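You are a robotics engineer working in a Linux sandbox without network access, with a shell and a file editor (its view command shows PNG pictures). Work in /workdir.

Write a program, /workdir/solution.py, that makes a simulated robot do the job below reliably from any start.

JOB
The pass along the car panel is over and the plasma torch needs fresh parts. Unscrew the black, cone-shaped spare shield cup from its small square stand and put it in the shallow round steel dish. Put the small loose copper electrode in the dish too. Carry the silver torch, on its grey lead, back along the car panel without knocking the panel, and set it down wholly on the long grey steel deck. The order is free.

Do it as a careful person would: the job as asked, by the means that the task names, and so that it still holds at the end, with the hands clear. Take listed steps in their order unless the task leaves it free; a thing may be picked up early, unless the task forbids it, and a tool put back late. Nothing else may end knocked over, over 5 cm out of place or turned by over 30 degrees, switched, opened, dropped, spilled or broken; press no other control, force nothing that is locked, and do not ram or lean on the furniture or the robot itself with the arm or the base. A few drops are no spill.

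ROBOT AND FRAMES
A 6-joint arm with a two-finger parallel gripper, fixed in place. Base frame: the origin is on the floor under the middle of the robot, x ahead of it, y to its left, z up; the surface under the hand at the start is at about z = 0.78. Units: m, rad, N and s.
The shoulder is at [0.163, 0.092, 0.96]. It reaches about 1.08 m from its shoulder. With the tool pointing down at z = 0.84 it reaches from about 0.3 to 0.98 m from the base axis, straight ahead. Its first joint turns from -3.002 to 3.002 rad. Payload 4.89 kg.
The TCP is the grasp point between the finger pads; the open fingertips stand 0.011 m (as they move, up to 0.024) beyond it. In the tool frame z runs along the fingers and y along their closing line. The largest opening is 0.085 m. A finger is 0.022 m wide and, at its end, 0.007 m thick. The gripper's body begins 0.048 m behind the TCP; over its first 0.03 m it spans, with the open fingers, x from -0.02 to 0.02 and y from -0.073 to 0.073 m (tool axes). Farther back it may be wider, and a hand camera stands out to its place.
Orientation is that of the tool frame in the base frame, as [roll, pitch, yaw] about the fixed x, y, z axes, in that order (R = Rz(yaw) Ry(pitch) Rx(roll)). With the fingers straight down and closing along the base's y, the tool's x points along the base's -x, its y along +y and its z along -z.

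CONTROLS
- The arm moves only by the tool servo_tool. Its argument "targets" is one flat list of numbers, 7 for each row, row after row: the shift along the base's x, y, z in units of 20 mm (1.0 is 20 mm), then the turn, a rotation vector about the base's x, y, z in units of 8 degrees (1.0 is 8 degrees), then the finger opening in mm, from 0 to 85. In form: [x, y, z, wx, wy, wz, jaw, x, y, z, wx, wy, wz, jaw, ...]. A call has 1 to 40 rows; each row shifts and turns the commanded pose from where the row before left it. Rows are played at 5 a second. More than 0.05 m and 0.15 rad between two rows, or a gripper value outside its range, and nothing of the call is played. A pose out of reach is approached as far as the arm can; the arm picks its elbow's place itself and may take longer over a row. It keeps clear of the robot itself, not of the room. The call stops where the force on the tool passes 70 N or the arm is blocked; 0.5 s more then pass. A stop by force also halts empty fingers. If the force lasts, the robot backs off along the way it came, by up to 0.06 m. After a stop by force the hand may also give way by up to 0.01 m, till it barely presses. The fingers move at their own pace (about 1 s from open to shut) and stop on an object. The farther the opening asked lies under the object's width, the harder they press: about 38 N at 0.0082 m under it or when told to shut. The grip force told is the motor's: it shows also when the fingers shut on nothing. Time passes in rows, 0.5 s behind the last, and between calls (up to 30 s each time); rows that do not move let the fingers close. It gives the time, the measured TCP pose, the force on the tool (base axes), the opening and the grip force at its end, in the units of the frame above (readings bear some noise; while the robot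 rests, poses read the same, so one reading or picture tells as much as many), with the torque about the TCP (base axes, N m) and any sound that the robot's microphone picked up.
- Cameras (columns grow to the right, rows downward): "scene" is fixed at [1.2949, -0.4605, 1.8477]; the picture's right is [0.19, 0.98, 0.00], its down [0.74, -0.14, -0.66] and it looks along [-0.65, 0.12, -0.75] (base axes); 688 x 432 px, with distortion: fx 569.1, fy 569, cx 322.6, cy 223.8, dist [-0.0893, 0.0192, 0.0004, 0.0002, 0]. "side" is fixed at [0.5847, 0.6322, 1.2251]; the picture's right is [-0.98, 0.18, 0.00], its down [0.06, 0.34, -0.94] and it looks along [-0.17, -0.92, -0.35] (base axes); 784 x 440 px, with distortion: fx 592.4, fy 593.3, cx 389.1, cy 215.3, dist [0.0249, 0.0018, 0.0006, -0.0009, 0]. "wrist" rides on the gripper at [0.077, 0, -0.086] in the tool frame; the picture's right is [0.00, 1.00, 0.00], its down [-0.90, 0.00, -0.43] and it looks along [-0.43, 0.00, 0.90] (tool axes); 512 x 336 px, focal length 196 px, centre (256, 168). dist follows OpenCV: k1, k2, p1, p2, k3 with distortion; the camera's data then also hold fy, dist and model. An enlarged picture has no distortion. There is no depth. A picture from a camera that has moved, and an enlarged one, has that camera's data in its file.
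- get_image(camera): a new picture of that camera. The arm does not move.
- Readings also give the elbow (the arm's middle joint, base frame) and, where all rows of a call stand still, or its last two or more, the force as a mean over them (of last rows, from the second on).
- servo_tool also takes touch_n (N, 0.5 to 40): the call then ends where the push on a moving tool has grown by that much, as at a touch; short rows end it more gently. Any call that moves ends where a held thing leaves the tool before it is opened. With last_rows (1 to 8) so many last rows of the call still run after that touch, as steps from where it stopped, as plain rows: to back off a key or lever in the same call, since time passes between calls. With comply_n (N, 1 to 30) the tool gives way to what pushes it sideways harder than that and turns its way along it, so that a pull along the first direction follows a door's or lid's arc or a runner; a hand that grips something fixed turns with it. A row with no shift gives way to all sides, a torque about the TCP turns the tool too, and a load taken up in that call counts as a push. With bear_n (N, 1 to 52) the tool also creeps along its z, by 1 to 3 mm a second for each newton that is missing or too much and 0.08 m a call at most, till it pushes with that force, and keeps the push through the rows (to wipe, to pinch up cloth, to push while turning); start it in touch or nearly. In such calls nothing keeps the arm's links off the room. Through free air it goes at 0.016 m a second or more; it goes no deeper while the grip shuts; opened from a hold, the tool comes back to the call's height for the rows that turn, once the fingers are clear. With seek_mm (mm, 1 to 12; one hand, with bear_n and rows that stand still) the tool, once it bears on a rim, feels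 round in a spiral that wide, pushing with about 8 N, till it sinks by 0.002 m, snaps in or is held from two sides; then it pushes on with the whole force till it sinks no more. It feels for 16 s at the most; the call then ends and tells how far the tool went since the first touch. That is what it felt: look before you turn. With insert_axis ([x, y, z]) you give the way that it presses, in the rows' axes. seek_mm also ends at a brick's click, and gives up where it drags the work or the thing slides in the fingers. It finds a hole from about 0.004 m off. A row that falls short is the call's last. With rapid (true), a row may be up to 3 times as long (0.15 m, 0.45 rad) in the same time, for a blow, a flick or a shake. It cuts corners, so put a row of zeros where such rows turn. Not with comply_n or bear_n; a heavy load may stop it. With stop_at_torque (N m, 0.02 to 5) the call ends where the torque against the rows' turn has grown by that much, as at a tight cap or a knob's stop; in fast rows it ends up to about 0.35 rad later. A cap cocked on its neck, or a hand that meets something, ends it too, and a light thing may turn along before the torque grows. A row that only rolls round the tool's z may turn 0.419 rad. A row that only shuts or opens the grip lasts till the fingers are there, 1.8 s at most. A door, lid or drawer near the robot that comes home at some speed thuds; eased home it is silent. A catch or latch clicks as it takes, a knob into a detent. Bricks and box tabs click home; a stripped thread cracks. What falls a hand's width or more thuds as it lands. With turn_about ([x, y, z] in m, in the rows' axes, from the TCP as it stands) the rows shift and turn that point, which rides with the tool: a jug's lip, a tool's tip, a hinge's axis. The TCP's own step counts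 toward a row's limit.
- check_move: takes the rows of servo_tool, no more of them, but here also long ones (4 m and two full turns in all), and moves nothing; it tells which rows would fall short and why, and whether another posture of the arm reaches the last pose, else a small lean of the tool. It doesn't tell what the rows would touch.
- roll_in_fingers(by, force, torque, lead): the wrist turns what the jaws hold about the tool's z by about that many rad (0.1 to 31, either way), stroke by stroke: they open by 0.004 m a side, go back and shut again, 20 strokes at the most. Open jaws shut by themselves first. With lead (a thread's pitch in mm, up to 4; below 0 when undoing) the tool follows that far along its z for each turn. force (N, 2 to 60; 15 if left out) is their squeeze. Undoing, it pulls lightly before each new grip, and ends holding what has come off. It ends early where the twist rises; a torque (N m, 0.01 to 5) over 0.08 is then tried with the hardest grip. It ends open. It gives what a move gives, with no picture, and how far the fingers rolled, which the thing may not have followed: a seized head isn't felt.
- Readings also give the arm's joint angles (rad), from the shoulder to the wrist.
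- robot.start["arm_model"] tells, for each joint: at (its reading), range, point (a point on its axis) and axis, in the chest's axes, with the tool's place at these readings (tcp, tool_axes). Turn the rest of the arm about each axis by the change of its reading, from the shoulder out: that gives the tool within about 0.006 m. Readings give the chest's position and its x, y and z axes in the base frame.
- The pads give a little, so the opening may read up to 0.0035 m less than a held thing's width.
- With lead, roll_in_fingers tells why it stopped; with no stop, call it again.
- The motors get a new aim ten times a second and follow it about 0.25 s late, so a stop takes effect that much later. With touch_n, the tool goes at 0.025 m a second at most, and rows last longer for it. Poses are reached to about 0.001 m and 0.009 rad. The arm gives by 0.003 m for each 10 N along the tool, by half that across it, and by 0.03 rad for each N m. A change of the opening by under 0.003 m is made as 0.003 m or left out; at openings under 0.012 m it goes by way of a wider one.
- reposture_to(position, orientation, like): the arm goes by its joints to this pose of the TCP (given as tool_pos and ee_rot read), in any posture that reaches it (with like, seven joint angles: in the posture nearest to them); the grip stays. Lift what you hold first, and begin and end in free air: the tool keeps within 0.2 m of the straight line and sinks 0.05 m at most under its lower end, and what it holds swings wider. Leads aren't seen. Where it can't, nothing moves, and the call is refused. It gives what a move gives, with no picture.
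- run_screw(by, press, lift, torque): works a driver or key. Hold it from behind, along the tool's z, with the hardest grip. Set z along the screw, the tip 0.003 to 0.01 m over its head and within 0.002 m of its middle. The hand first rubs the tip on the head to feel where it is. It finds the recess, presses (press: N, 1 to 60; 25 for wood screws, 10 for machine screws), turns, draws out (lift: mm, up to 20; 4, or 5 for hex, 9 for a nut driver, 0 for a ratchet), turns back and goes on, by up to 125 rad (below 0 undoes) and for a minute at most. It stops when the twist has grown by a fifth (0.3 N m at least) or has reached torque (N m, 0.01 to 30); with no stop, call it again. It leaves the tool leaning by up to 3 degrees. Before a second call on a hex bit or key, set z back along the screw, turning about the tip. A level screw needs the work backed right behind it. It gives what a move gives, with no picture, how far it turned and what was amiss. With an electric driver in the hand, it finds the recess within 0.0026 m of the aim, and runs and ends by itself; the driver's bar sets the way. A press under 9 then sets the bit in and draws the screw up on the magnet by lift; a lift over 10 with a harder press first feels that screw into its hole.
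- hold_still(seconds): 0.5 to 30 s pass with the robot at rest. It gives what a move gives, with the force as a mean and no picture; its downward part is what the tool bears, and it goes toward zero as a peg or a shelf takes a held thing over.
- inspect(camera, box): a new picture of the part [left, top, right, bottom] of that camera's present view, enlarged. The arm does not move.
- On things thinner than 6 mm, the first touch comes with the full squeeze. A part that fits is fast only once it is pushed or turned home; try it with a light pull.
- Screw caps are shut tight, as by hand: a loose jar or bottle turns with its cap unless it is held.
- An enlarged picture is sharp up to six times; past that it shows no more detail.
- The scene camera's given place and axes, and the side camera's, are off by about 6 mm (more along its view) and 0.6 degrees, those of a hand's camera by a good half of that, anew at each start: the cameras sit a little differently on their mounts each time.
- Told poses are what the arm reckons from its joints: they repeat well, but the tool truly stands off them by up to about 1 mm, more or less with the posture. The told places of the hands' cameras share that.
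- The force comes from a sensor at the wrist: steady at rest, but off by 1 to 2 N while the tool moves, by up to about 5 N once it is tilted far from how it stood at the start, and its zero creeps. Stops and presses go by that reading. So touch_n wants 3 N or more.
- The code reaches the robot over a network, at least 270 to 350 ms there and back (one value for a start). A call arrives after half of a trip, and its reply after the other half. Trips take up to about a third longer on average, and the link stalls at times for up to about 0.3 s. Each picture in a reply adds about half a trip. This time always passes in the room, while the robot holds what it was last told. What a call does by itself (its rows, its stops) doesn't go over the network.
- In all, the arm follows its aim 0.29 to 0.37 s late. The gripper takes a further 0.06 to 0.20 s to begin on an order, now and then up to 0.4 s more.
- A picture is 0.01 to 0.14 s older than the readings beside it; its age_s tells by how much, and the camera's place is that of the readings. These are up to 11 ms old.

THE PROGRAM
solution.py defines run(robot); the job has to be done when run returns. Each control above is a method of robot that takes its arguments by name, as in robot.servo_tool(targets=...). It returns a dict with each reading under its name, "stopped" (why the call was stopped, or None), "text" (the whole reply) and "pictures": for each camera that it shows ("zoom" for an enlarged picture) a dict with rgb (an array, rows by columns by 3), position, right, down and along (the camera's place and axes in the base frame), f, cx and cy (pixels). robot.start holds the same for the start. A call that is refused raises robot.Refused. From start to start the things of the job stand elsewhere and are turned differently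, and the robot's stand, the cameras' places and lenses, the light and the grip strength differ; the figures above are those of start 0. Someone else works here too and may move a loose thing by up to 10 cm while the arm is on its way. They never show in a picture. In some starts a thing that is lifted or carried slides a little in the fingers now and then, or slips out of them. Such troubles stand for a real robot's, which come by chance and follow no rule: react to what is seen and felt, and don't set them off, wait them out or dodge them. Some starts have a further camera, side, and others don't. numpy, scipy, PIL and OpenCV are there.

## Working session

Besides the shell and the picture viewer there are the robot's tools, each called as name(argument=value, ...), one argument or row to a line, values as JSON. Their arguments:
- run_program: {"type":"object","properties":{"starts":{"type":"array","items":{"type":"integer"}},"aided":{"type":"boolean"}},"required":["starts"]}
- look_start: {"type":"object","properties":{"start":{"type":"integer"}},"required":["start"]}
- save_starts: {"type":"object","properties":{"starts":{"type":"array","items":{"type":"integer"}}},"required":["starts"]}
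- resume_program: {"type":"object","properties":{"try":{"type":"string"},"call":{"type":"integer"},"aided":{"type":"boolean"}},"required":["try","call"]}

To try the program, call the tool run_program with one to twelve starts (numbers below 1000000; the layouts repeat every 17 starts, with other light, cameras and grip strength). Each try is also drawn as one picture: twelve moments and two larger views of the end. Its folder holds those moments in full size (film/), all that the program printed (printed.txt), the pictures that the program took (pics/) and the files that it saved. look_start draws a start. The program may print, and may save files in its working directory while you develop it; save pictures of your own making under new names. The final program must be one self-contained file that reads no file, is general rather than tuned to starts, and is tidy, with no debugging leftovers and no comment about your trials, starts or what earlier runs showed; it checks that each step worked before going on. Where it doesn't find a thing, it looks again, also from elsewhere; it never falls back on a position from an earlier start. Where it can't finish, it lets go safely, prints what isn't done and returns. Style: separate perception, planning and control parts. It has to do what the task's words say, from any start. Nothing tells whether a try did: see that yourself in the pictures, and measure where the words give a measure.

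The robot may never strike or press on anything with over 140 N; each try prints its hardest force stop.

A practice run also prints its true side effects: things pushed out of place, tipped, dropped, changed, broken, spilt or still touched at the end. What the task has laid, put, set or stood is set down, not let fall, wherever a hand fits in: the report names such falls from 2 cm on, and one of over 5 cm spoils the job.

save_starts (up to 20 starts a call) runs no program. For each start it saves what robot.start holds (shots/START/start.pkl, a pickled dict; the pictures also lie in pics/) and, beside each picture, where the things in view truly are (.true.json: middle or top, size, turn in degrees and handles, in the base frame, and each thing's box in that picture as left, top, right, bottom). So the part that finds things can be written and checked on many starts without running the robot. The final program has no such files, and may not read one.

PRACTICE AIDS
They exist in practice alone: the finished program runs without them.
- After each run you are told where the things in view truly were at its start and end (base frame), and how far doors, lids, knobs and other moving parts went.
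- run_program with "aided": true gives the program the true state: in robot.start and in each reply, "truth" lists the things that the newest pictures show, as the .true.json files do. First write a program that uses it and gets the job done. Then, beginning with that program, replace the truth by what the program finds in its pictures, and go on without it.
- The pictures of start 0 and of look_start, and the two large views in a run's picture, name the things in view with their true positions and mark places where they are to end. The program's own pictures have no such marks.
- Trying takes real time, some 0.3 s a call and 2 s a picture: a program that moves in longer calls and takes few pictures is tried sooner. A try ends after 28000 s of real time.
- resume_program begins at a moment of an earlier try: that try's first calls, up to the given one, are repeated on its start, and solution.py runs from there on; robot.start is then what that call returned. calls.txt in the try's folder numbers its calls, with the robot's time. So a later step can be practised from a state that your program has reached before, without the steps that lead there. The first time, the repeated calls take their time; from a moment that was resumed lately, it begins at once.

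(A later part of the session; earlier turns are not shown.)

```bash
cd /workdir && cat src/a_head.py src/g_plan.py src/h_arm.py
```

```text
"""Unscrew the spare shield cup, put it and the electrode in the dish, and bring the torch to the deck."""
import itertools
from dataclasses import dataclass
from functools import cached_property

import cv2
import numpy as np
from scipy.optimize import minimize
from scipy.spatial.transform import Rotation

# ---------------------------------------------------------------------------------------------
# Shapes of the things and of the hand (m)
# ---------------------------------------------------------------------------------------------
UP = np.array([0.0, 0.0, 1.0])
DECK_Z, DECK_WIDTH, DECK_LENGTH = 0.78, 0.39, 0.9  # the length is that of the part in use
DISH_RIM_R, DISH_RIM_Z = 0.074, DECK_Z + 0.04
DISH_FLOOR_R, DISH_FLOOR_Z, DISH_FOOT_R = 0.0635, DECK_Z + 0.013, 0.055
STAND_SIDE, STAND_TOP_Z, STAND_PEG_R, STAND_PEG_Z = 0.07, DECK_Z + 0.022, 0.02, DECK_Z + 0.034
CUP_R, CUP_SKIRT, CUP_NECK, CUP_HEIGHT = 0.025, 0.02, 0.064, 0.075
CUP_NECK_R, CUP_TIP_R = 0.0088, 0.0043
ELECTRODE_R, ELECTRODE_LENGTH = 0.006, 0.024
# The torch is measured from the middle of the grip block on its post, forward along its barrel.
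BLOCK_LENGTH, BLOCK_WIDTH, BLOCK_TOP_Z = 0.044, 0.036, DECK_Z + 0.182
POST_LENGTH, POST_WIDTH = 0.031, 0.022
TORCH_R, BARREL_R, BARREL_Z = 0.0295, 0.023, DECK_Z + 0.029
TORCH_REAR, SILVER_REAR, SILVER_FRONT, TORCH_NOSE = -0.09, -0.017, 0.102, 0.171
FINGER_WIDTH, FINGERTIP, PALM = 0.022, 0.024, 0.048


class Setback(Exception):
    """A step did not work; the text tells what was seen or felt."""


class NoRoom(Setback):
    """No pose of the hand fits."""


class Missing(Setback):
    """A thing was looked for everywhere and not seen."""


class Collision(Setback):
    """The hand ran into something where the way was thought free."""


def direction(angle):
    """Level unit vector at this angle from the base's x."""
    return np.array([np.cos(angle), np.sin(angle), 0.0])


def unit(vector):
    return vector / np.linalg.norm(vector)


def bearing(vector):
    return float(np.arctan2(vector[1], vector[0]))


def wrap(angle, period=2 * np.pi):
    return (angle + period / 2) % period - period / 2


def at_height(point, z):
    return np.array([point[0], point[1], z])


def level_distance(a, b):
    return float(np.hypot(a[0] - b[0], a[1] - b[1]))




# ---------------------------------------------------------------------------------------------
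# Planning. The hand points down; its heading is the way from the fingers to the camera.
# ---------------------------------------------------------------------------------------------
HOVER_Z, SURVEY_Z = DECK_Z + 0.14, DECK_Z + 0.36
ELECTRODE_JAW, CUP_JAW, TORCH_JAW, OPEN_JAW = 0.04, 0.072, 0.07, 0.085
ELECTRODE_HANG, CUP_HANG = FINGERTIP + 0.0015, 0.0305
WIDE_JAW_LIFT = np.array([0, 0, 0, 0.006])  # off the obstacles' tops: fingers that stand wide apart reach less far down
TORCH_GRIP_Z, TORCH_LOW, TORCH_HIGH = BLOCK_TOP_Z - 0.02, 0.018, 0.056


@dataclass
class Pose:
    """A lean tips the fingers toward the heading; they still close along a level line."""
    position: np.ndarray
    heading: float
    lean: float = 0.0

    @property
    def rotation(self):
        ahead = direction(self.heading)
        upright = Rotation.from_matrix(np.column_stack([ahead, np.cross(-UP, ahead), -UP]))
        return upright * Rotation.from_rotvec([0, self.lean, 0])

    def at(self, z):
        return Pose(at_height(self.position, z), self.heading, self.lean)


class Reach:
    """Where the arm can put the hand, from its model."""

    def __init__(self, start):
        model = start["arm_model"]
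        points, axes, tcp = np.array(model["point"]), np.array(model["axis"]), np.array(model["tcp"])
        links = np.diff(points[[1, 3, 4]], axis=0)
        self.pivot = np.array(start["chest position"]) + points[0]
        self.length = np.linalg.norm(np.cross(links, axes[1]), axis=1).sum() - 0.005
        self.sideways = (tcp - points[0]) @ axes[1]
        self.wrist_link, self.hand_length = np.abs(axes[5:7] @ (tcp - points[5]))
        self.roll_range = model["range"][-1][1]

    def inward(self, point):
        """The heading at which the last joint is in the middle of its range."""
        offset = point - self.pivot
        return bearing(offset) - np.arcsin(self.sideways / max(np.hypot(*offset[:2]), 0.2)) + np.pi

    def inner_heading(self, point, heading):
        """This heading or its opposite, whichever the wrist takes more easily there."""
        return self.inward(point) + wrap(heading - self.inward(point), np.pi)

    def swung_to(self, pose, point):
        """The upright pose at the point that leaves the last joint as it is at the given pose."""
        return Pose(point, pose.heading + self.inward(point) - self.inward(pose.position))

    def spare_roll(self, pose):
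        """How much further the last joint could safely turn at this pose."""
        return self.roll_range - 0.15 - abs(wrap(pose.heading - self.inward(pose.position)))

    def ceiling(self, pose):
        """The highest level to which this pose can be raised."""
        fingers = pose.rotation.apply(UP)
        wrist = pose.position - self.hand_length * fingers
        outward = -direction(self.inward(wrist))
        link = np.cross(fingers, np.cross(UP, outward))
        forearm_end = wrist - self.wrist_link * link / np.linalg.norm(link) - self.pivot
        room = self.length ** 2 - (forearm_end @ outward) ** 2
        return pose.position[2] - forearm_end[2] + np.sqrt(room) if room > 0 else -np.inf

    def drawn_in(self, point):
        """The point, moved level toward the robot until the upright hand reaches it."""
        step = 0.004 * direction(bearing(self.pivot - point))
        while self.ceiling(Pose(point, 0.0)) < point[2] and level_distance(point, self.pivot) > 0.4:
            point = point + step
        return point

    def allows(self, pose):
        return self.spare_roll(pose) > 0 and self.ceiling(pose) > pose.position[2] + 0.08


def clearance(pose, jaw, obstacles):
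    """The least level distance from the hand to an obstacle that reaches up to it."""
    # Fingers, their links, the body and the camera: from and to along the heading, half width, underside.
    parts = ((-FINGER_WIDTH / 2, FINGER_WIDTH / 2, jaw / 2 + 0.01, -FINGERTIP),
             (-0.02, 0.024, jaw / 2 + 0.03, 0.015), (-0.04, 0.04, 0.073, PALM), (0.0, 0.11, 0.045, 0.06))
    offsets = obstacles[:, :2] - pose.position[:2]
    x, y = offsets @ direction(pose.heading)[:2], offsets @ direction(pose.heading + np.pi / 2)[:2]
    least, sine = 1.0, np.sin(pose.lean)
    for rear, front, half, underside in parts:
        along = x - np.clip(x, rear - (underside + 0.03) * sine, front - underside * sine)
        gaps = np.hypot(along, y - np.clip(y, -half, half)) - obstacles[:, 2]
        lowest = pose.position[2] + underside * np.cos(pose.lean) + rear * sine
        least = gaps[obstacles[:, 3] > lowest - 0.003].min(initial=least)
    return float(least)


def gaps_to_line(start, end, obstacles):
    line, offsets = (end - start)[:2], obstacles[:, :2] - start[:2]
    nearest = np.clip(offsets @ line / (line @ line + 1e-12), 0, 1)[:, None] * line
    return np.linalg.norm(offsets - nearest, axis=1) - obstacles[:, 2]


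def travel_height(start, end, hang, obstacles):
    """The lowest TCP height at which the hand, however turned, and what hangs under it pass over everything."""
    gaps = gaps_to_line(start, end, obstacles)
    undersides = np.select([gaps < 0.05, gaps < 0.085, gaps < 0.13], [-hang, 0.015, 0.06], 1.0)
    return float(np.max(obstacles[:, 3] - undersides, initial=DISH_RIM_Z + hang)) + 0.013


def plan_carry(start, end, hang, obstacles, deck):
    """The next point to make for and the height to keep: round tall things rather than over them."""
    def height(via):
        return max(travel_height(start, via, hang, obstacles), travel_height(via, end, hang, obstacles))

    sideways = direction(bearing(end - start) + np.pi / 2)
    detours = [start + share * (end - start) + offset * sideways
               for share in (0.2, 0.4, 0.6, 0.8) for offset in np.arange(-0.135, 0.14, 0.03)]
    best = min([end] + [via for via in detours if deck.margin(via) > 0.07],
               key=lambda via: height(via) + 0.2 * (level_distance(start, via) + level_distance(via, end)))
    return best, height(best)


def best_pose(choices, jaw, obstacles, reach, least_room=-0.008):
    """Of (pose, cost) pairs, the cheapest that the arm reaches and that leaves room round the hand."""
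    rated = [(cost - 400 * min(room, 0.012) - 3000 * min(room, 0) - 0.2 * reach.spare_roll(pose), pose)
             for pose, cost in choices for room in [clearance(pose, jaw, obstacles)]
             if room > least_room and reach.allows(pose)]
    if not rated:
        raise NoRoom("the place is out of reach, or there is no room for the hand")
    return min(rated, key=lambda choice: choice[0])[1]


def plan_electrode_grasp(scene, reach, like=None):
    """Where the open fingers come down for the electrode, within a quarter turn of a pose `like` it.

    That is upright and across its middle; leaning if it lies far off; ahead of it if a neighbour is too close.
    """
    piece, choices = scene.electrode, []
    stances = ([(0, 0, 0)] + [(0, ahead, 3 + 80 * ahead) for ahead in (0.012, 0.024, 0.036)]
               + [(lean, -0.01 * np.sin(lean), 3 + 6 * lean) for lean in (0.3, 0.45, 0.6)])
    skews = np.radians([*range(-50, 51, 10), 90])
    for half, skew, (lean, ahead, cost) in itertools.product((0, np.pi), skews, stances):
        heading = piece.angle + half + skew
        z = piece.centre[2] - ELECTRODE_R + ELECTRODE_HANG * np.cos(lean) + FINGER_WIDTH / 2 * np.sin(lean)
        if like is None or abs(wrap(heading - like.heading)) < np.pi / 2:
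            choices.append((Pose(at_height(piece.centre + ahead * direction(heading), z), heading, lean),
                            cost + min(3 * abs(skew) + 4 * skew ** 2, 7)))
    return best_pose(choices, ELECTRODE_JAW, scene.obstacles("electrode"), reach)


def cup_grasps(scene, cup):
    """Poses, with their costs, that close the fingers across the cup's skirt, however it rests."""
    lowest = max(scene.floor(cup.centre) + FINGERTIP + 0.002, cup.point(CUP_HEIGHT)[2] - CUP_HEIGHT + CUP_HANG)
    if cup.upright:
        return [(Pose(cup.point(0.016), heading).at(lowest), 0.0) for heading in np.radians(np.arange(0, 360, 15))]
    choices, stances = [], ((0.016, 0.0, 0), (0.024, 0.0, 3), (0.008, 0.0, 3), (0.008, 0.016, 6))
    for half, aside, (along, rise, cost) in itertools.product((0, np.pi), (0.0, -0.006, 0.006), stances):
        point = cup.point(along) + aside * cup.across[0]
        choices.append((Pose(point, bearing(cup.axis) + half).at(max(lowest, point[2] + rise)),
                        cost + half / 3 + 500 * abs(aside)))
    return choices


def plan_cup_grasp(scene, reach):
    cup = scene.cup
    obstacles = scene.obstacles("cup", "stand") if scene.floor(cup.centre) == STAND_TOP_Z else scene.obstacles("cup")
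    return best_pose(cup_grasps(scene, cup), CUP_JAW, obstacles - WIDE_JAW_LIFT, reach,
                     -0.006 if cup.upright else -0.002)


@dataclass
class Nudge:
    """The shut fingertips start here and shift; they push the cup or roll it by its top, to about `result`."""
    kind: str
    start: Pose
    shift: np.ndarray
    result: Cup


def cup_nudges(cup, reach):
    """Pushes along the lying cup's axis, on the lip of its mouth or on its cone, and rolls to either side."""
    forward = direction(bearing(cup.axis))
    heading = reach.inner_heading(cup.centre, bearing(cup.across[0]))
    for kind, touch, way in (("lip", cup.ridge(0.0) - 0.008 * UP, forward), ("cone", cup.ridge(0.04), -forward)):
        for length in (0.03, 0.05, 0.07):
            yield Nudge(kind, Pose(touch - 0.02 * way + FINGERTIP * UP, heading), (length + 0.013) * way,
                        Cup(cup.mouth + length * way, cup.axis))
    for sign in (1, -1):
        way, axis = sign * cup.across[0], Rotation.from_rotvec(-0.25 * sign * UP).apply(cup.axis)
        yield Nudge("roll", Pose(cup.ridge(0.017) - 0.007 * way + FINGERTIP * UP, heading), 0.036 * way,
                    Cup(cup.mouth + 0.021 * way, axis))


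def plan_cup_nudge(scene, reach, tried):
    """The nudge that best makes room for a grasp, shoves the neighbours least, and is not of a kind much tried."""
    cup, obstacles = scene.cup, scene.obstacles("cup")
    solids = np.vstack([scene.obstacles("cup", "dish"), (*scene.dish.centre[:2], DISH_RIM_R - 0.003, DISH_RIM_Z)])

    def shove(result, along, radius):
        now, on_way = (gaps_to_line(cup.point(along), end.point(along), solids) - radius for end in (cup, result))
        return (np.minimum(now, 0) - np.minimum(on_way, 0)).max()

    def cost(nudge):
        result = nudge.result
        room = max(clearance(pose, CUP_JAW, obstacles - WIDE_JAW_LIFT) for pose, _ in cup_grasps(scene, result))
        return (2 * max(shove(result, *ring) for ring in Cup.BODY) - min(room, 0.008) + 0.01 * tried.count(nudge.kind)
                + 0.05 * np.linalg.norm(nudge.shift) + 0.5 * max(0.0, 0.05 - scene.deck.margin(result.centre)))

    def feasible(nudge):
        poses = [Pose(nudge.start.position + share * nudge.shift, nudge.start.heading) for share in (0, 0.3, 0.6, 1)]
        return all(reach.allows(pose) and clearance(pose, 0.0, obstacles) > 0 for pose in poses)

    nudges = list(filter(feasible, cup_nudges(cup, reach)))
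    if not nudges:
        raise NoRoom("there is no room to get at the cup")
    return min(nudges, key=cost)


def plan_drop(scene, name, hang, jaw, ahead, heading, reach):
    """Where the TCP sets the named thing down in the dish; the thing's middle lies `ahead` of the TCP.

    It goes behind the dish's middle, so that the camera sees the dish, and away from the other part.
    """
    other = scene.cup if name == "electrode" else scene.electrode
    offsets = (0.036,) if name == "electrode" else (0.026, 0.017, 0.008)
    choices = []
    for angle, offset in itertools.product(heading + np.radians(np.arange(0, 360, 15)), offsets):
        middle = scene.dish.centre - offset * direction(angle)
        cost = abs(wrap(angle - heading)) / 3 + 100 * abs(offset - 0.017)
        if scene.in_dish(other):
            cost -= 300 * min(level_distance(middle, other.centre), 0.05 if name == "cup" else 1.0)
        choices.append((Pose(at_height(middle - ahead * direction(angle), DISH_FLOOR_Z + hang), angle), cost))
    return best_pose(choices, jaw, scene.obstacles(name), reach)


@dataclass
class TorchRoute:
    """The way from the pass line to the deck. Its points hold the torch's lift as their z."""
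    forward: np.ndarray
    heading: float
    points: list

    def ahead_of(self, point):
        """The points still to come from here, the first of them straight above."""
        progress = [p @ self.forward for p in self.points]
        lift = np.interp(point @ self.forward, progress, [p[2] for p in self.points])
        rest = [p for p, s in zip(self.points[:-1], progress) if s > point @ self.forward + 0.01]
        return [at_height(point, lift)] + rest + self.points[-1:]


def plan_torch_route(scene):
    """Low along the panel and a little off it till the nose is at the deck, then up and over to a free lane."""
    deck, torch = scene.deck, scene.torch
    forward = deck.across * np.sign((deck.end - torch.centre) @ deck.across)
    line = float((torch.centre - deck.end) @ deck.along)
    start = float((torch.centre - deck.end) @ forward)
    edge, rest = -DECK_WIDTH / 2, -(TORCH_REAR + TORCH_NOSE) / 2 + 0.015

    def point(along, ahead, lift=0.0):
        return at_height(deck.end + along * deck.along + ahead * forward, lift)

    def cost(lane):
        obstacles = scene.obstacles("torch")
        room = min(gaps_to_line(point(lane, rest), point(lane, rest + TORCH_NOSE), obstacles).min(initial=1.0),
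                   gaps_to_line(point(lane - 0.02, edge), point(lane, rest), obstacles).min(initial=1.0))
        return abs(lane - line - 0.09) - 20 * min(room, TORCH_R + 0.025)

    lane = min(line + np.arange(-0.05, 0.2, 0.01), key=cost)
    clear = line - 0.03
    return TorchRoute(forward, torch.angle, [
        point(clear, start + 0.05, TORCH_LOW),
        point(clear, (start + edge - TORCH_NOSE) / 2, TORCH_LOW),
        point(clear, edge - TORCH_NOSE - 0.02, TORCH_LOW),
        point(clear, edge - TORCH_NOSE + 0.01, TORCH_HIGH),
        point((clear + lane) / 2, edge - 0.05, TORCH_HIGH),
        point(lane, rest - 0.085, TORCH_HIGH),
        point(lane, rest, TORCH_HIGH)])


# ---------------------------------------------------------------------------------------------
# Control: the arm
# ---------------------------------------------------------------------------------------------
class Arm:
    ROWS_PER_SECOND, SHIFT_UNIT, TURN_UNIT = 5, 0.02, np.radians(8)
    GIVE = 0.0004  # m along the tool for each N

    def __init__(self, robot):
        self.robot, self.reading = robot, robot.start
        self.jaw = min(self.gap, OPEN_JAW)
        self.weightless = self.upward_force
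        self.reach = Reach(robot.start)
        picture, inverse = robot.start["pictures"]["wrist"], self.rotation.inv()
        self.camera = dict(picture, position=inverse.apply(picture["position"] - self.position),
                           **{axis: inverse.apply(picture[axis]) for axis in ("right", "down", "along")})

    @property
    def position(self):
        return np.array(self.reading["tool_pos"])

    @property
    def rotation(self):
        return Rotation.from_euler("xyz", self.reading["ee_rot"])

    @property
    def heading(self):
        return bearing(self.rotation.apply([1, 0, 0]))

    @property
    def pose(self):
        lean = float(np.arcsin(self.rotation.apply([1, 0, 0])[2]))
        return Pose(self.position, self.heading, lean if abs(lean) > 0.08 else 0.0)

    @property
    def gap(self):
        return self.reading["finger_gap"]

    @property
    def upward_force(self):
        return self.reading.get("mean force", self.reading["ft_force"])[2]

    def play(self, steps, **options):
        """Play (shift, turn) rows with the present jaw; returns why they were stopped, if they were."""
        rows = [[*np.divide(shift, self.SHIFT_UNIT), *np.divide(turn, self.TURN_UNIT), 1000 * self.jaw]
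                for shift, turn in steps]
        for first in range(0, len(rows), 40):
            self.reading = self.robot.servo_tool(targets=np.ravel(rows[first:first + 40]).tolist(), **options)
            if self.reading["stopped"]:
                break
        return self.reading["stopped"]

    def wait(self, rows=2, **options):
        return self.play([(np.zeros(3), np.zeros(3))] * rows, **options)

    def try_move(self, goal, speed=0.14, **options):
        """Go straight there, turning the way that the last joint allows; returns why it stopped short, if it did."""
        start, inward = self.pose, self.reach.inward
        first, last = (inward(p.position) + wrap(p.heading - inward(p.position)) for p in (start, goal))
        shift = goal.position - start.position
        count = int(np.ceil(max(np.linalg.norm(shift) * self.ROWS_PER_SECOND / speed,
                                (abs(last - first) + abs(goal.lean - start.lean)) / 0.13, 1)))
        angles = np.linspace([first, start.lean], [last, goal.lean], count + 1)[1:]
        turns = [self.rotation] + [Pose(goal.position, *pair).rotation for pair in angles]
        return self.play([(shift / count, (b * a.inv()).as_rotvec()) for a, b in zip(turns, turns[1:])], **options)

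    def move(self, goal, **options):
        stopped = self.try_move(goal, **options)
        if stopped or np.linalg.norm(self.position - goal.position) > 0.012:
            trouble = Collision if "passed its limit" in (stopped or "") else Setback
            raise trouble(f"the hand {stopped or 'fell short of its goal'}")

    def move_z(self, z, **options):
        self.move(self.pose.at(z), **options)

    def rise_to(self, z, **options):
        """Go up to z at least and stand the hand upright, drawing it in where the arm is too short for that."""
        straight = min(z, self.reach.ceiling(self.pose))
        if self.position[2] < straight - 0.003:
            self.move_z(straight, **options)
        place = self.reach.drawn_in(at_height(self.position, max(z, self.position[2])))
        if np.linalg.norm(place - self.position) > 0.005 or self.pose.lean > 0:
            self.move(Pose(place, self.heading), **options)

    def lower_to_touch(self, z, force):
        """Go down slowly, to z at the lowest; tells whether something was touched."""
        stopped = self.try_move(self.pose.at(z), speed=0.015, touch_n=force)
        return bool(stopped) and self.position[2] > z + 0.001

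    def set_jaw(self, opening):
        self.jaw = opening
        self.wait(3)

    def twist(self, angle, press):
        """Turn anticlockwise about the fingers while bearing down, and take the load off again."""
        free = self.upward_force
        self.wait(8, bear_n=press)
        count = int(np.ceil(angle / np.radians(16)))
        stopped = self.play([(np.zeros(3), angle / count * UP)] * count, bear_n=press)
        self.ease_to(free)
        return stopped

    def ease_to(self, force):
        """Creep up or down until the upward force on the tool is about this."""
        for _ in range(5):
            excess = self.upward_force - force
            if abs(excess) < 1.5:
                break
            self.play([(excess * self.GIVE / 2 * UP, np.zeros(3))] * 2 + [(np.zeros(3), np.zeros(3))] * 2)

    def _hand(self):
        """What the fingers, and a thing in them, hide of the wrist view."""
        if self.jaw > 0:
            return 0.09, 0.50, 2.8 * self.gap
        return (0.08, -0.13, 0.22) if self.gap > 0.025 else (0.06, 0.06, 0.24)

    def look(self, masked=True):
        return View(self.robot.get_image(camera="wrist")["pictures"]["wrist"], self._hand() if masked else None)

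    def look_closely(self, point, half):
        """An enlarged wrist picture that reaches `half` to each side of the point."""
        camera, local = self.camera, self.rotation.inv().apply(point - self.position) - self.camera["position"]
        depth = local @ camera["along"]
        middle = camera["f"] * np.array([local @ camera["right"], local @ camera["down"]]) / depth
        size = np.array(camera["rgb"].shape[1::-1])
        reach = np.clip(camera["f"] * half / depth, 30, size[1] / 2) * size / size[1]
        middle = np.clip(middle + [camera["cx"], camera["cy"]], reach, size - reach)
        box = [int(value) for value in (*(middle - reach), *(middle + reach))]
        return View(self.robot.inspect(camera="wrist", box=box)["pictures"]["zoom"], self._hand())
```

```bash
cd /workdir && cat src/d_outline.py src/f_scene.py; cat dev/texp.py
```

```text
# ---------------------------------------------------------------------------------------------
# Perception: things known by their level outlines (dish, stand, torch)
# ---------------------------------------------------------------------------------------------
COPPER, STEP, EDGE = 0, 1, 2


@dataclass
class Outline:
    """Points at the height z in a thing's own frame, with normals, as complex numbers.

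    `kind` is what shows there: an EDGE, a STEP to brighter along the normal, or COPPER.
    """
    points: np.ndarray
    normals: np.ndarray
    z: float
    kind: int

    @classmethod
    def circle(cls, radius, z):
        normals = np.exp(1j * np.arange(0, 2 * np.pi, 0.002 / radius))
        return cls(radius * normals, normals, z, EDGE)

    @classmethod
    def mirrored(cls, lines, z, kind):
        """Lines through corners (x, y), brighter on their right, and their mirror images about the x axis."""
        pairs = [(complex(*a), complex(*b)) for corners in lines for a, b in zip(corners, corners[1:])]
        points = [np.linspace(a, b, max(2, int(abs(b - a) / 0.002))) for a, b in pairs]
        normals = np.concatenate([np.full(len(p), -1j * (b - a) / abs(b - a)) for p, (a, b) in zip(points, pairs)])
        points = np.concatenate(points)
        return cls(np.append(points, points.conj()), np.append(normals, normals.conj()), z, kind)

    def evidence(self, view, grid):
        slope, known = view.slopes(grid, self.z)
        if self.kind == COPPER:
            return known * cv2.dilate(view.plan(view.copper, grid, self.z)[0], np.ones((3, 3))) + 0j, known
        return (slope / np.hypot(np.abs(slope), 0.04)) ** self.kind, known

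    def kernels(self, step, turn):
        """The outline drawn in cells: the evidence it expects, and its bare weight."""
        cells = self.points * np.exp(1j * turn) / step
        half = int(np.abs(cells).max()) + 2
        x, y = cells.real + half, cells.imag + half
        expected, bare = np.zeros((2 * half + 1,) * 2, complex), np.zeros((2 * half + 1,) * 2)
        for column, row in itertools.product((x.astype(int), x.astype(int) + 1), (y.astype(int), y.astype(int) + 1)):
            share = (1 - np.abs(x - column)) * (1 - np.abs(y - row)) / len(cells)
            np.add.at(expected, (row, column), share * (self.normals * np.exp(1j * turn)) ** self.kind)
            np.add.at(bare, (row, column), share)
        return expected, bare


@dataclass
class Sighting:
    centre: np.ndarray
    angle: float
    score: float


def correlate(image, kernel):
    return cv2.filter2D(image.astype(np.float32), -1, kernel.astype(np.float32), borderType=cv2.BORDER_CONSTANT)


def outline_scores(views, outline, grid, angles):
    """For each angle and cell: how well the views bear the outline out, up to 1."""
    evidence, seen = (sum(maps) for maps in zip(*(outline.evidence(view, grid) for view in views)))
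    scores = []
    for angle in angles:
        expected, bare = outline.kernels(grid.step, angle - grid.angle)
        agreement = correlate(evidence.real, expected.real) + correlate(evidence.imag, expected.imag)
        scores.append(agreement / np.maximum(correlate(seen, bare), 0.3 + 0.4 * len(views)))
    return np.array(scores)


def match(views, outlines, near, reach, angles=(0.0,), step=0.003, allowed=None):
    """The best place and angle for the outlines within `reach` of `near`."""
    size = max(np.abs(outline.points).max() for outline in outlines)
    grid = Grid(near, reach + size + 3 * step, step)
    inside = np.hypot(*np.meshgrid(grid.xs, grid.ys)) <= reach
    if allowed:
        inside &= allowed(grid.points(DECK_Z))
    scores = sum(outline_scores(views, outline, grid, angles) for outline in outlines) / len(outlines)
    scores = np.where(inside, scores, -1)
    index, row, column = np.unravel_index(scores.argmax(), scores.shape)
    return Sighting(grid.point(column, row), float(angles[index]), float(scores.max()))


def box_corners(rear, front, width):
    return [(rear, 0), (rear, width / 2), (front, width / 2), (front, 0)]


def handle_outlines(z):
    """The bright tops of the torch's grip block and of its post."""
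    rear, front = -BLOCK_LENGTH / 2, BLOCK_LENGTH / 2
    block = box_corners(rear, front, BLOCK_WIDTH)[:3] + [(front, POST_WIDTH / 2)]
    post = box_corners(front, front + POST_LENGTH, POST_WIDTH)[1:]
    return [Outline.mirrored([block], z, STEP), Outline.mirrored([post], z, STEP)]


DISH_OUTLINES = [Outline.circle(DISH_RIM_R, DISH_RIM_Z), Outline.circle(DISH_FLOOR_R, DISH_FLOOR_Z)]
STAND_OUTLINES = [Outline.mirrored([box_corners(-STAND_SIDE / 2, STAND_SIDE / 2, STAND_SIDE)], STAND_TOP_Z, EDGE)]
BARREL_OUTLINES = [
    Outline.mirrored([[(SILVER_REAR, BARREL_R), (SILVER_FRONT, BARREL_R)]], BARREL_Z, STEP),
    Outline.mirrored([[(SILVER_REAR, 0), (SILVER_REAR, 0.017)], [(SILVER_FRONT, 0.017), (SILVER_FRONT, 0)]],
                     BARREL_Z + 0.015, STEP),
    Outline.mirrored([[(TORCH_NOSE - 0.007, 0.002), (TORCH_NOSE, 0.002)]], BARREL_Z, COPPER)]


def find_dish(views, deck, near, reach):
    rough = match(views, DISH_OUTLINES, near, reach, allowed=lambda points: deck.margin(points) > 0)
    if rough.score < 0.38:
        return None
    return match(views, DISH_OUTLINES, rough.centre, 0.005, step=0.0015)


def find_stand(views, near, reach):
    rough = match(views, STAND_OUTLINES, near, reach, np.radians(np.arange(0, 90, 6)))
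    if rough.score < 0.45:
        return None
    return match(views, STAND_OUTLINES, rough.centre, 0.005, rough.angle + np.radians(np.arange(-4, 5, 2)), 0.0015)


def find_torch(views, near, reach):
    """The upright torch: the middle of its grip block, and the way its nose points."""
    outlines = handle_outlines(BLOCK_TOP_Z) + BARREL_OUTLINES
    rough = match(views, outlines, near, reach, np.radians(np.arange(0, 360, 4)), 0.004)
    if rough.score < 0.42:
        return None
    return match(views, outlines, rough.centre, 0.008, rough.angle + np.radians(np.arange(-4, 4.1, 1)), 0.002)


def find_block(view, near, angle, heights):
    """The top of the torch's grip block close to `near`, at that one of the heights at which it fits best."""
    fits = []
    for z in heights:
        fit = match([view], handle_outlines(z), near, 0.018, angle + np.radians([-4, 0, 4]), 0.001)
        fits.append(Sighting(at_height(fit.centre, z), fit.angle, fit.score))
    return max((fit for fit in fits if fit.score > 0.55), key=lambda fit: fit.score, default=None)


# ---------------------------------------------------------------------------------------------
# Perception: what is known of the things
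# ---------------------------------------------------------------------------------------------
class Scene:
    """The latest sighting of each thing. The see_ methods update one and tell whether it was seen."""

    def __init__(self, deck):
        self.deck = deck
        self.dish = self.stand = self.cup = self.electrode = self.torch = None
        self.cup_screwed_on = True
        self.clutter = np.zeros((0, 4))

    def floor(self, point):
        """The height on which a thing rests at this place."""
        if self.dish and level_distance(point, self.dish.centre) < DISH_RIM_R:
            return DISH_FLOOR_Z
        if self.stand and level_distance(point, self.stand.centre) < STAND_SIDE / 2:
            return STAND_TOP_Z
        return DECK_Z

    def _floor_behind(self, view, pixel):
        """The height on which a small thing seen at this pixel rests; None where the dish's wall mirrors it."""
        def within(thing, radius, z):
            return bool(thing) and level_distance(view.on_level(pixel, z)[0], thing.centre) < radius

        if within(self.dish, DISH_RIM_R, DISH_RIM_Z):
            return DISH_FLOOR_Z if within(self.dish, DISH_FLOOR_R + 0.002, DISH_FLOOR_Z + ELECTRODE_R) else None
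        if within(self.dish, DISH_FOOT_R, DECK_Z + ELECTRODE_R):
            return None
        return STAND_TOP_Z if within(self.stand, STAND_SIDE / 2 - 0.005, STAND_TOP_Z + ELECTRODE_R) else DECK_Z

    def _find_cup(self, views, near, reach):
        if self.cup_screwed_on:
            return find_cup(views, self.deck, near, reach, lambda point: STAND_TOP_Z, loose=False)
        cups = [find_cup([view], self.deck, near, reach, self.floor, loose=True) for view in views]
        cups = [cup for cup in cups if cup and (reach < 0.1 or cup.score > 0.38)
                and not (self.torch and level_distance(cup.centre, self._torch_cup().centre) < 0.04)]
        return max(cups, key=lambda cup: cup.score, default=None)

    def _torch_cup(self):
        """The torch's own shield cup, which looks just like the spare one."""
        axis = direction(self.torch.angle)
        return Cup(at_height(self.torch.centre + (TORCH_NOSE - CUP_HEIGHT) * axis, BARREL_Z), axis)

    def _area(self, thing, reach):
        if thing is None or reach is None:
            return self.deck.point(DECK_LENGTH / 2, 0), DECK_LENGTH / 2 + 0.05
        return thing.centre, reach

    def _keep(self, name, sighting):
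        if sighting is not None:
            setattr(self, name, sighting)
        return sighting is not None

    def see_dish(self, views, reach=None):
        dish = find_dish(views, self.deck, *self._area(self.dish, reach))
        if dish and self.in_dish(self.electrode):
            self.electrode.centre += dish.centre - self.dish.centre
        return self._keep("dish", dish)

    def see_stand(self, views, reach):
        return self._keep("stand", find_stand(views, self.stand.centre, reach))

    def see_cup(self, views, reach=None):
        seen = self._keep("cup", self._find_cup(views, *self._area(self.cup, reach)))
        if seen and self.cup_screwed_on:
            self.stand = find_stand(views, self.cup.centre, 0.012) or Sighting(self.cup.centre, self.deck.angle, 0.0)
        return seen

    def pin_cup(self, views):
        """See the cup in two close views from opposite sides, so that the error of the camera's mount cancels."""
        guesses = [self.cup]
        for view in views:
            if self.see_cup([view], 0.06):
                guesses.append(self.cup)
        if self.cup_screwed_on:
            fits = [flat_cup(views, self.cup, lambda point: STAND_TOP_Z)]
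        else:
            self.see_dish(views, 0.015)
            self.see_stand(views, 0.03)
            fits = [fit for guess in guesses for fit in (flat_cup(views, guess, self.floor), propped_cup(views, guess))]
        self.cup = max((cup for cup in fits if cup and cup.score > 0.28),
                       key=lambda cup: cup.score - 0.06 * cup.propped, default=None)
        return self.cup is not None

    def cup_has_moved(self, view):
        """Whether the cup, still on its stand, is now seen elsewhere."""
        cup = self.cup_screwed_on and self._find_cup([view], self.cup.centre, 0.05)
        return bool(cup) and level_distance(cup.centre, self.cup.centre) > 0.018

    def see_electrode(self, views, reach=None):
        cups = ([(self.cup, 0.007)] if self.cup else []) + ([(self._torch_cup(), 0.02)] if self.torch else [])
        near, reach = self._area(self.electrode, reach)
        pieces = [(view, piece) for view in views for piece in copper_pieces(view, self._floor_behind, cups)
                  if level_distance(piece.centre, near) < reach and self.deck.margin(piece.centre) > -0.01]
        return self._keep("electrode", find_electrode(views, pieces))

    def see_torch(self, views, near, reach):
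        return self._keep("torch", find_torch(views, near, reach))

    def see_clutter(self, views):
        things = ((self.dish, DISH_RIM_R + 0.018), (self.stand, STAND_SIDE), (self.electrode, ELECTRODE_LENGTH))
        self.clutter = find_clutter(views, self.deck, [(*thing.centre[:2], r) for thing, r in things if thing])

    def cup_on_stand(self):
        return self.cup_screwed_on or self.cup.upright and level_distance(self.cup.centre, self.stand.centre) < 0.012

    def in_dish(self, thing):
        return (bool(thing and self.dish) and thing.centre[2] > DISH_FLOOR_Z
                and level_distance(thing.centre, self.dish.centre) < DISH_FLOOR_R + 0.003)

    def cup_placed(self):
        """Whether the cup rests in the dish, and not on its rim."""
        return (self.in_dish(self.cup) and not self.cup_screwed_on
                and level_distance(self.cup.centre, self.dish.centre) < DISH_FLOOR_R - 0.008)

    def electrode_placed(self):
        """Whether the electrode lies in the dish, and not where the cup still has to go."""
        return self.in_dish(self.electrode) and (
            self.cup_placed() or level_distance(self.electrode.centre, self.dish.centre) > 0.022)

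    def torch_points(self):
        """Points along the torch's barrel, from its rear to its nose."""
        return self.torch.centre + np.linspace(TORCH_REAR, TORCH_NOSE, 12)[:, None] * direction(self.torch.angle)

    def torch_on_deck(self):
        half_widths = np.linspace(TORCH_R, 0.01, 12)
        return bool(self.torch) and bool(np.all(self.deck.margin(self.torch_points()) > half_widths))

    def obstacles(self, *without):
        """Discs (x, y, radius, top) over the things, apart from the named ones."""
        def known(name):
            return None if name in without else getattr(self, name)

        discs = []
        if known("dish"):
            rim = [self.dish.centre + (DISH_RIM_R - 0.003) * direction(a) for a in np.radians(np.arange(0, 360, 6))]
            discs += [(*point[:2], 0.005, DISH_RIM_Z + 0.002) for point in rim]
        if known("stand"):
            plate = Grid(self.stand.centre, 0.4 * STAND_SIDE, 0.2 * STAND_SIDE, self.stand.angle).points(0.0)
            discs += [(*point[:2], 0.009, STAND_TOP_Z) for point in plate.reshape(-1, 3)]
            discs.append((*self.stand.centre[:2], STAND_PEG_R, STAND_PEG_Z))
        if known("cup"):
            for height, radius in ((CUP_SKIRT, CUP_R), (0.042, 0.02), (CUP_HEIGHT, 0.012)):
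                point = self.cup.point(height)
                discs.append((*point[:2], radius, point[2] + (0 if self.cup.upright else radius)))
        if known("electrode"):
            discs.append((*self.electrode.centre[:2], ELECTRODE_LENGTH / 2, self.electrode.centre[2] + ELECTRODE_R))
        if known("torch"):
            discs += [(*point[:2], TORCH_R, BARREL_Z + TORCH_R) for point in self.torch_points()]
            discs.append((*(self.torch.centre + 0.015 * direction(self.torch.angle))[:2], 0.042, BLOCK_TOP_Z))
        return np.vstack([self.clutter, np.reshape(discs, (-1, 4))])


def _texp(robot,DEPTH=0.02,FOLLOW=0.0,HIGH=0.056,LEAN=0.0,STEP=0.03,SPEED=0.14):
    now=robot.start; robot.start=_pickle.load(open('/workdir/shots/2012/start.pkl','rb')); arm=Arm(robot); arm.reading=now; arm.jaw=TORCH_JAW
    _G['o']=np.array([0.298+0.1057,-0.636+0.6007,0]); W=lambda u,v,z: _G['o']+u*_U+v*_V+z*UP
    GZ=BLOCK_TOP_Z-DEPTH; H=arm.heading
    _print('stop',arm.try_move(arm.pose.at(GZ),touch_n=6),arm.position[2]); arm.wait(4)
    F0=np.array(arm.reading.get('mean force',arm.reading['ft_force'])); T0=np.array(arm.reading['ft_torque'])
    arm.set_jaw(0); T=[0,0,0]
    def st(tag):
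        arm.wait(2); r=arm.reading; arm.look(); t=_T['plasma torch']; h=arm.heading
        R=np.array([direction(h),direction(h+np.pi/2),UP])
        F=R@(np.array(r.get('mean force',r['ft_force']))-F0); T[:]=R@(np.array(r['ft_torque'])-T0); o=R@(np.array(t['centre'])-arm.position)*1e3
        _print(tag,_uv(arm.position),f'h{np.degrees(h):.0f}','F',F.round(1),'T',np.round(T,2),'gap',r['finger_gap'],'off',o.round(0),'y',t['yaw']-90,'t',t['tilt'])
    st('grip')
    pts=[(0.35,-0.52,0.018),(0.319,-0.470,0.0180),(0.319,-0.197,0.0180),(0.319,-0.167,HIGH),(0.379,-0.056,HIGH),(0.439,0.078,HIGH),(0.439,0.163,HIGH)]
    for i,p in enumerate(pts):
        a=arm.position; b=W(*p)+GZ*UP; n=int(np.ceil(np.linalg.norm(b-a)/(STEP if i>3 else 0.4)))
        for k in range(n):
            if i>3: H+=np.clip(FOLLOW*T[2],-0.1,0.1)
            if arm.try_move(Pose(a+(b-a)*(k+1)/n,H),speed=0.04 if i==0 else SPEED,touch_n=25): _print('stopped',arm.reading['stopped'][:60]); return
            if i<4 or k%2==0 or FOLLOW: st(f'{i}.{k}')
    arm.lower_to_touch(GZ-0.01,10); arm.set_jaw(TORCH_JAW); st('open'); arm.move_z(1.1)
```

```bash
cd /workdir && ls runs | tail -30; ls runs/035_start2012; cat runs/035_start2012/printed.txt; cat runs/035_start2004/printed.txt; cat dev/harness.py; cat dev/t_t2.py; cat dev/tcar.py; cat dev/tdrop.py
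```

```text
034_start1014
034_start1015
034_start1016
034_start1017
034_start1018
034_start1019
034_start1020
034_start1021
034_start1022
034_start1023
035_start2001
035_start2002
035_start2003
035_start2004
035_start2005
035_start2006
035_start2007
035_start2008
035_start2009
035_start2010
035_start2011
035_start2012
036_start2012
037_start2012
038_start2012
038_start74
040_start2012
041_start2012
042_start2012
043_start2012
calls.txt
film
film.png
pics
printed.txt
solution.py
While trying to set the torch on the deck: the hand stopped in row 5: the held thing left the tool; the commanded pose is now the measured one.
While trying to set the torch on the deck: the hand stopped in row 6: the held thing left the tool; the commanded pose is now the measured one.
While trying to set the torch on the deck: the hand stopped in row 3: the held thing left the tool; the commanded pose is now the measured one.
While trying to set the torch on the deck: the torch is not seen standing anywhere.
While trying to set the torch on the deck: the torch is not seen standing anywhere.
Not done: set the torch on the deck.
While trying to put the electrode in the dish: the electrode has slipped out of the fingers.
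While trying to set the torch on the deck: the hand stopped in row 1: the force on the tool changed by as much as was asked; the commanded pose now lies on the row's line, as far along as the tool got.
While trying to put the electrode in the dish: the fingers shut to 0 mm on the electrode.
Cup and electrode are in the dish, the torch is on the deck.


# ======== dev harness ========
import time as _time, pickle as _pickle, functools as _ft, traceback as _tb
_print=print
_T={}; _G={'n':0,'o':None,'t':0}
_U=np.array([1,-1,0])/2**.5; _V=np.array([1,1,0])/2**.5
def _log(*k):
    with open('log.txt','a') as f: _print(f"{_G['t']:6.1f}",*k,file=f)
def print(*k): _log('PRINT',*k); _print(f"{_G['t']:.0f}",*k)
def _uv(p):
    p=np.array(p,float)-(_G['o'] if _G['o'] is not None else 0); return f'({p@_U:.3f},{p@_V:.3f},{p[2]:.4f})'
_NAMES={'electrode':'spare electrode','dish':'steel parts dish','cup':'spare shield cup','stand':'left cup stand','torch':'plasma torch'}
class _Robot:
    def __init__(s,r):
        s._r=r; s.start=r.start; s.Refused=r.Refused; s._upd(r.start); s.last=r.start
        if 'plasma torch' in _T: _G['o']=np.array(_T['plasma torch']['centre'])*[1,1,0]+[0.1057,0.6007,0]
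    def _upd(s,r):
        for t in r.get('truth',[]): _T[t['name']]=t
    def __getattr__(s,name):
        def call(**kw):
            r=getattr(s._r,name)(**kw); s._upd(r)
            if 'tool_pos' in r:
                _G['t']=r['time']; s.last=r
                ex=[x for x in r['text'].split('\n') if x.split(':')[0] not in ('time','tool_pos','ee_rot','ft_force','ft_torque','finger_gap','grip_force','joint angles','elbow','chest position','chest axes','mean force',"joints allow a turn about the tool's z of")]
                h=np.degrees(bearing(Rotation.from_euler('xyz',r['ee_rot']).apply([1,0,0])))
                _log('   .',len(kw.get('targets',[]))//7,{k:v for k,v in kw.items() if k!='targets'} or '',_uv(r['tool_pos']),f'h{h:.0f}',r.get('mean force',r['ft_force']),'tz',r['ft_torque'][2],'gap',r['finger_gap'],r['grip_force'],[e[:130] for e in ex] or '')
            else:
                _G['n']+=1; _log('   pic',_G['n'],name)
                _pickle.dump(dict(pictures=r['pictures'],T=dict(_T),gap=s.last['finger_gap'],tool=(np.array(s.last['tool_pos']),Rotation.from_euler('xyz',s.last['ee_rot']).as_matrix())),open(f"{_G['n']:02d}_p.pkl",'wb'))
            return r
        return call
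def _desc(x,key=None):
    if isinstance(x,(Sighting,Cup)):
        c=x.centre; s=_uv(c)+(f' a{np.degrees(x.angle):.0f}' if isinstance(x,Sighting) else ' up' if x.upright else f' lying{np.degrees(bearing(x.axis)):.0f}')+f' s{x.score:.2f}'
        t=_T.get(_NAMES.get(key))
        if t:
            tc=np.array(t['centre'])-(.021*direction(np.radians(t['yaw']-90)) if key=='torch' else 0); s+=f" err{level_distance(tc,c)*1e3:.1f} [true {_uv(t['centre'])} y{t['yaw']} t{t['tilt']}]"
        return s
    if isinstance(x,Pose): return _uv(x.position)+f' h{np.degrees(x.heading):.0f}'
    if isinstance(x,Nudge): return f'{x.kind} {np.linalg.norm(x.shift):.3f} '+_uv(x.start.position)+' -> '+_uv(x.result.point(0.0375))
    if isinstance(x,TorchRoute): return ' '.join(_uv(p) for p in x.points)
    if isinstance(x,Deck): return _uv(x.end)+f' {np.degrees(x.angle):.1f}'
    if isinstance(x,np.ndarray): return str(x.shape)
    return str(x)[:100]
def _wrap(f,key):
    @_ft.wraps(f)
    def g(*a,**k):
        t=_time.process_time(); r=f(*a,**k); _log(' ',f.__name__,_desc(r,key),f'{_time.process_time()-t:.1f}s'); return r
    return g
for _n,_k in dict(find_dish='dish',find_stand='stand',find_cup='cup',find_electrode='electrode',find_torch='torch',find_block='torch',find_deck=None,fit_deck_edges=None,find_clutter=None,plan_electrode_grasp=None,plan_cup_grasp=None,plan_cup_nudge=None,plan_drop=None,plan_torch_route=None).items():
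    globals()[_n]=_wrap(globals()[_n],_k)
def _wrapm(f):
    def g(s,*a,**k):
        _log(f.__name__,*[x for x in a if isinstance(x,str)]); return f(s,*a,**k)
    return g
for _n in ('survey','search','check_dish','let_go','put_in_dish','move_electrode','locate_cup','grip_cup','nudge_cup','comes_off','move_cup','move_torch','check_torch','grip_torch','set_torch_down'):
    if hasattr(Job,_n): setattr(Job,_n,_wrapm(getattr(Job,_n)))
_run=run
def run(robot):
    try: _run(_Robot(robot))
    except Exception: _log(_tb.format_exc()); _print(_tb.format_exc()[-900:])
import sys,json,glob; sys.path.insert(0,'/workdir')
import numpy as np
from PIL import Image
import importlib.util
src=''.join(open(f).read() for f in sorted(glob.glob('/workdir/src/[a-z]_*.py')))
import types; S=types.ModuleType('S'); sys.modules['S']=S; exec(compile(src,'S','exec'),S.__dict__)
def pv(run,n,hand=(0.09,0.5,2.8*0.085)):
    f=[g for g in glob.glob(f'/workdir/runs/{run}/pics/{int(n):03d}_*.png') if 'scene' not in g and 'side' not in g][0]
    j=json.load(open(f[:-4]+'.json')); j=j.get('camera',j) if isinstance(j.get('camera'),dict) else j
    j['rgb']=np.array(Image.open(f).convert('RGB'))
    return S.View(j,hand)
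def parts(views,s):
    out=S.handle_outlines(S.BLOCK_TOP_Z)+S.BARREL_OUTLINES
    return [round(S.match(views,[o],s.centre,0.001,[s.angle],0.002).score,2) for o in out],[round(S.match(views,[o],s.centre,0.02,s.angle+np.radians([-4,0,4]),0.002).score,2) for o in out]
if __name__=='__main__':
    run='035_start2012'
    out=S.handle_outlines(S.BLOCK_TOP_Z)+S.BARREL_OUTLINES
    for ns in ([125,127],[146,148],[167,169],[188,190],[188],[190],[194,196,198,200,202,205]):
        vs=[pv(run,n) for n in ns]
        near=np.array([0.70,-0.3,0]) if ns[0]>130 else np.array([0.55,-0.42,0])
        r=S.match(vs,out,near,0.2,np.radians(np.arange(0,360,4)),0.004)
        print(ns,r.centre.round(3),round(np.degrees(r.angle)),round(r.score,2),*parts(vs,r))
        for z in (0,):
            for dz in (-0.006,0,0.006,0.012):
                b=S.match(vs,S.handle_outlines(S.BLOCK_TOP_Z+dz),r.centre,0.03,r.angle+np.radians([-4,0,4]),0.002); print('    ',dz,b.centre.round(3),round(b.score,2))


def _tcar(robot):
    job=Job(robot); arm=job.arm; job.survey(); sc=job.scene
    job.reach_torch(); route=plan_torch_route(sc); arm.wait(4)
    F0=np.array(arm.reading.get('mean force',arm.reading['ft_force'])); T0=np.array(arm.reading['ft_torque'])
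    job.grip_torch()
    def st(tag):
        arm.wait(2); r=arm.reading; arm.look(); t=_T['plasma torch']; h=arm.heading
        R=np.array([direction(h),direction(h+np.pi/2),UP])
        F=R@(np.array(r.get('mean force',r['ft_force']))-F0); T=R@(np.array(r['ft_torque'])-T0); o=R@(np.array(t['centre'])-arm.position)*1e3
        _log('ST',tag,_uv(arm.position),f'h{np.degrees(h):.0f}','F',F.round(1),'T',T.round(2),'gap',r['finger_gap'],r['grip_force'],'off',o.round(0),'yaw',t['yaw']-90,'tilt',t['tilt'])
    st('grip')
    for i,p in enumerate(route.ahead_of(arm.position)):
        a=arm.position; b=p+TORCH_GRIP_Z*UP; n=int(np.ceil(np.linalg.norm(b-a)/(0.03 if i>3 else 0.2)))
        for k in range(n):
            if arm.try_move(Pose(a+(b-a)*(k+1)/n,route.heading),speed=0.04 if i==0 else 0.14,touch_n=25): _log('ST stopped'); return
            st(f'{i}.{k}')
    job.set_torch_down(); st('down'); arm.set_jaw(TORCH_JAW); st('open'); job.release(1.1); st('end')
_run=_tcar


def _tdrop(robot):
    job=Job(robot); arm=job.arm; job.survey(); sc=job.scene
    k=int(abs(robot.start['pictures']['wrist']['rgb'].sum()))%5
    n=[0]; at=(4,6,7,8,7)[k]; orig=job.block_height
    def hook():
        n[0]+=1
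        if n[0]==at:
            print('DROP at',at,_uv(arm.position)); arm.set_jaw(0.042); arm.set_jaw(0); arm.look(); t=_T['plasma torch']; print('gap',arm.gap,_uv(t['centre']),t['yaw'],t['tilt'])
            if arm.gap<0.03: raise Setback('dropped')
        return orig()
    job.block_height=hook
    for _ in range(4):
        if sc.torch_on_deck() or not job.attempt('torch',job.move_torch): break
    print('RESULT',sc.torch_on_deck())
_run=_tdrop
```

View /workdir/start0/pics/000_scene.png

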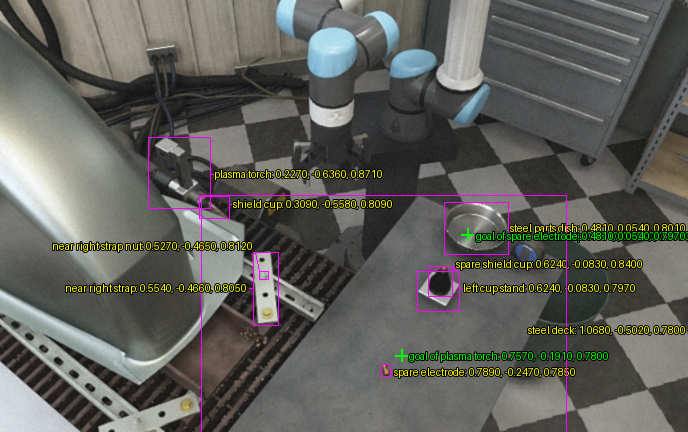

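```bash
cd /workdir && grep -n "" runs/035_start2004/calls.txt | sed -n 120,200p | cut -c1-260
```

```text
120:120 244.9 s servo_tool
121:121 246.6 s servo_tool
122:122 248.5 s servo_tool
123:123 250.2 s servo_tool
124:124 253.7 s servo_tool
125:125 254.0 s get_image
126:126 255.7 s servo_tool
127:127 256.0 s get_image
128:128 262.4 s servo_tool
129:129 262.7 s get_image
130:130 264.4 s servo_tool
131:131 267.5 s servo_tool
132:132 268.8 s servo_tool
133:133 270.9 s servo_tool
134:134 271.2 s get_image
135:135 274.0 s servo_tool
136:136 274.3 s get_image
137:137 278.1 s servo_tool
138:138 278.4 s get_image
139:139 285.5 s servo_tool
140:140 285.8 s get_image
141:141 293.9 s servo_tool
142:142 294.2 s get_image
143:143 298.4 s servo_tool
144:144 298.6 s get_image
145:145 305.8 s servo_tool
146:146 306.1 s get_image
147:147 314.2 s servo_tool
148:148 314.4 s get_image
149:149 320.3 s servo_tool
150:150 320.6 s get_image
151:151 326.2 s servo_tool
152:152 327.9 s servo_tool
153:153 329.6 s servo_tool
154:154 333.0 s servo_tool
155:155 334.9 s servo_tool
156:156 337.2 s servo_tool
157:157 338.3 s servo_tool
158:158 339.8 s servo_tool
159:159 341.1 s servo_tool
160:160 342.2 s servo_tool
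161:161 345.7 s servo_tool
162:162 346.0 s get_image
163:163 347.5 s servo_tool
164:164 347.8 s get_image
165:165 353.2 s servo_tool
166:166 355.3 s servo_tool
167:167 355.6 s get_image
168:168 356.1 s inspect
169:169 358.4 s servo_tool
170:170 358.6 s get_image
171:171 360.6 s servo_tool
172:172 362.1 s servo_tool
173:173 362.4 s inspect
174:174 364.5 s servo_tool
175:175 368.1 s servo_tool
176:176 368.4 s inspect
177:177 370.5 s servo_tool
178:178 373.2 s servo_tool
179:179 375.3 s servo_tool
180:180 377.0 s servo_tool
181:181 378.9 s servo_tool
182:182 381.0 s servo_tool
183:183 383.3 s servo_tool
184:184 384.8 s servo_tool
185:185 385.1 s get_image
186:186 385.7 s get_image
187:187 387.7 s servo_tool
188:188 389.1 s servo_tool
189:189 389.3 s get_image
190:190 389.8 s inspect
191:191 391.9 s servo_tool
192:192 392.1 s get_image
193:193 392.6 s inspect
194:194 395.8 s servo_tool
```

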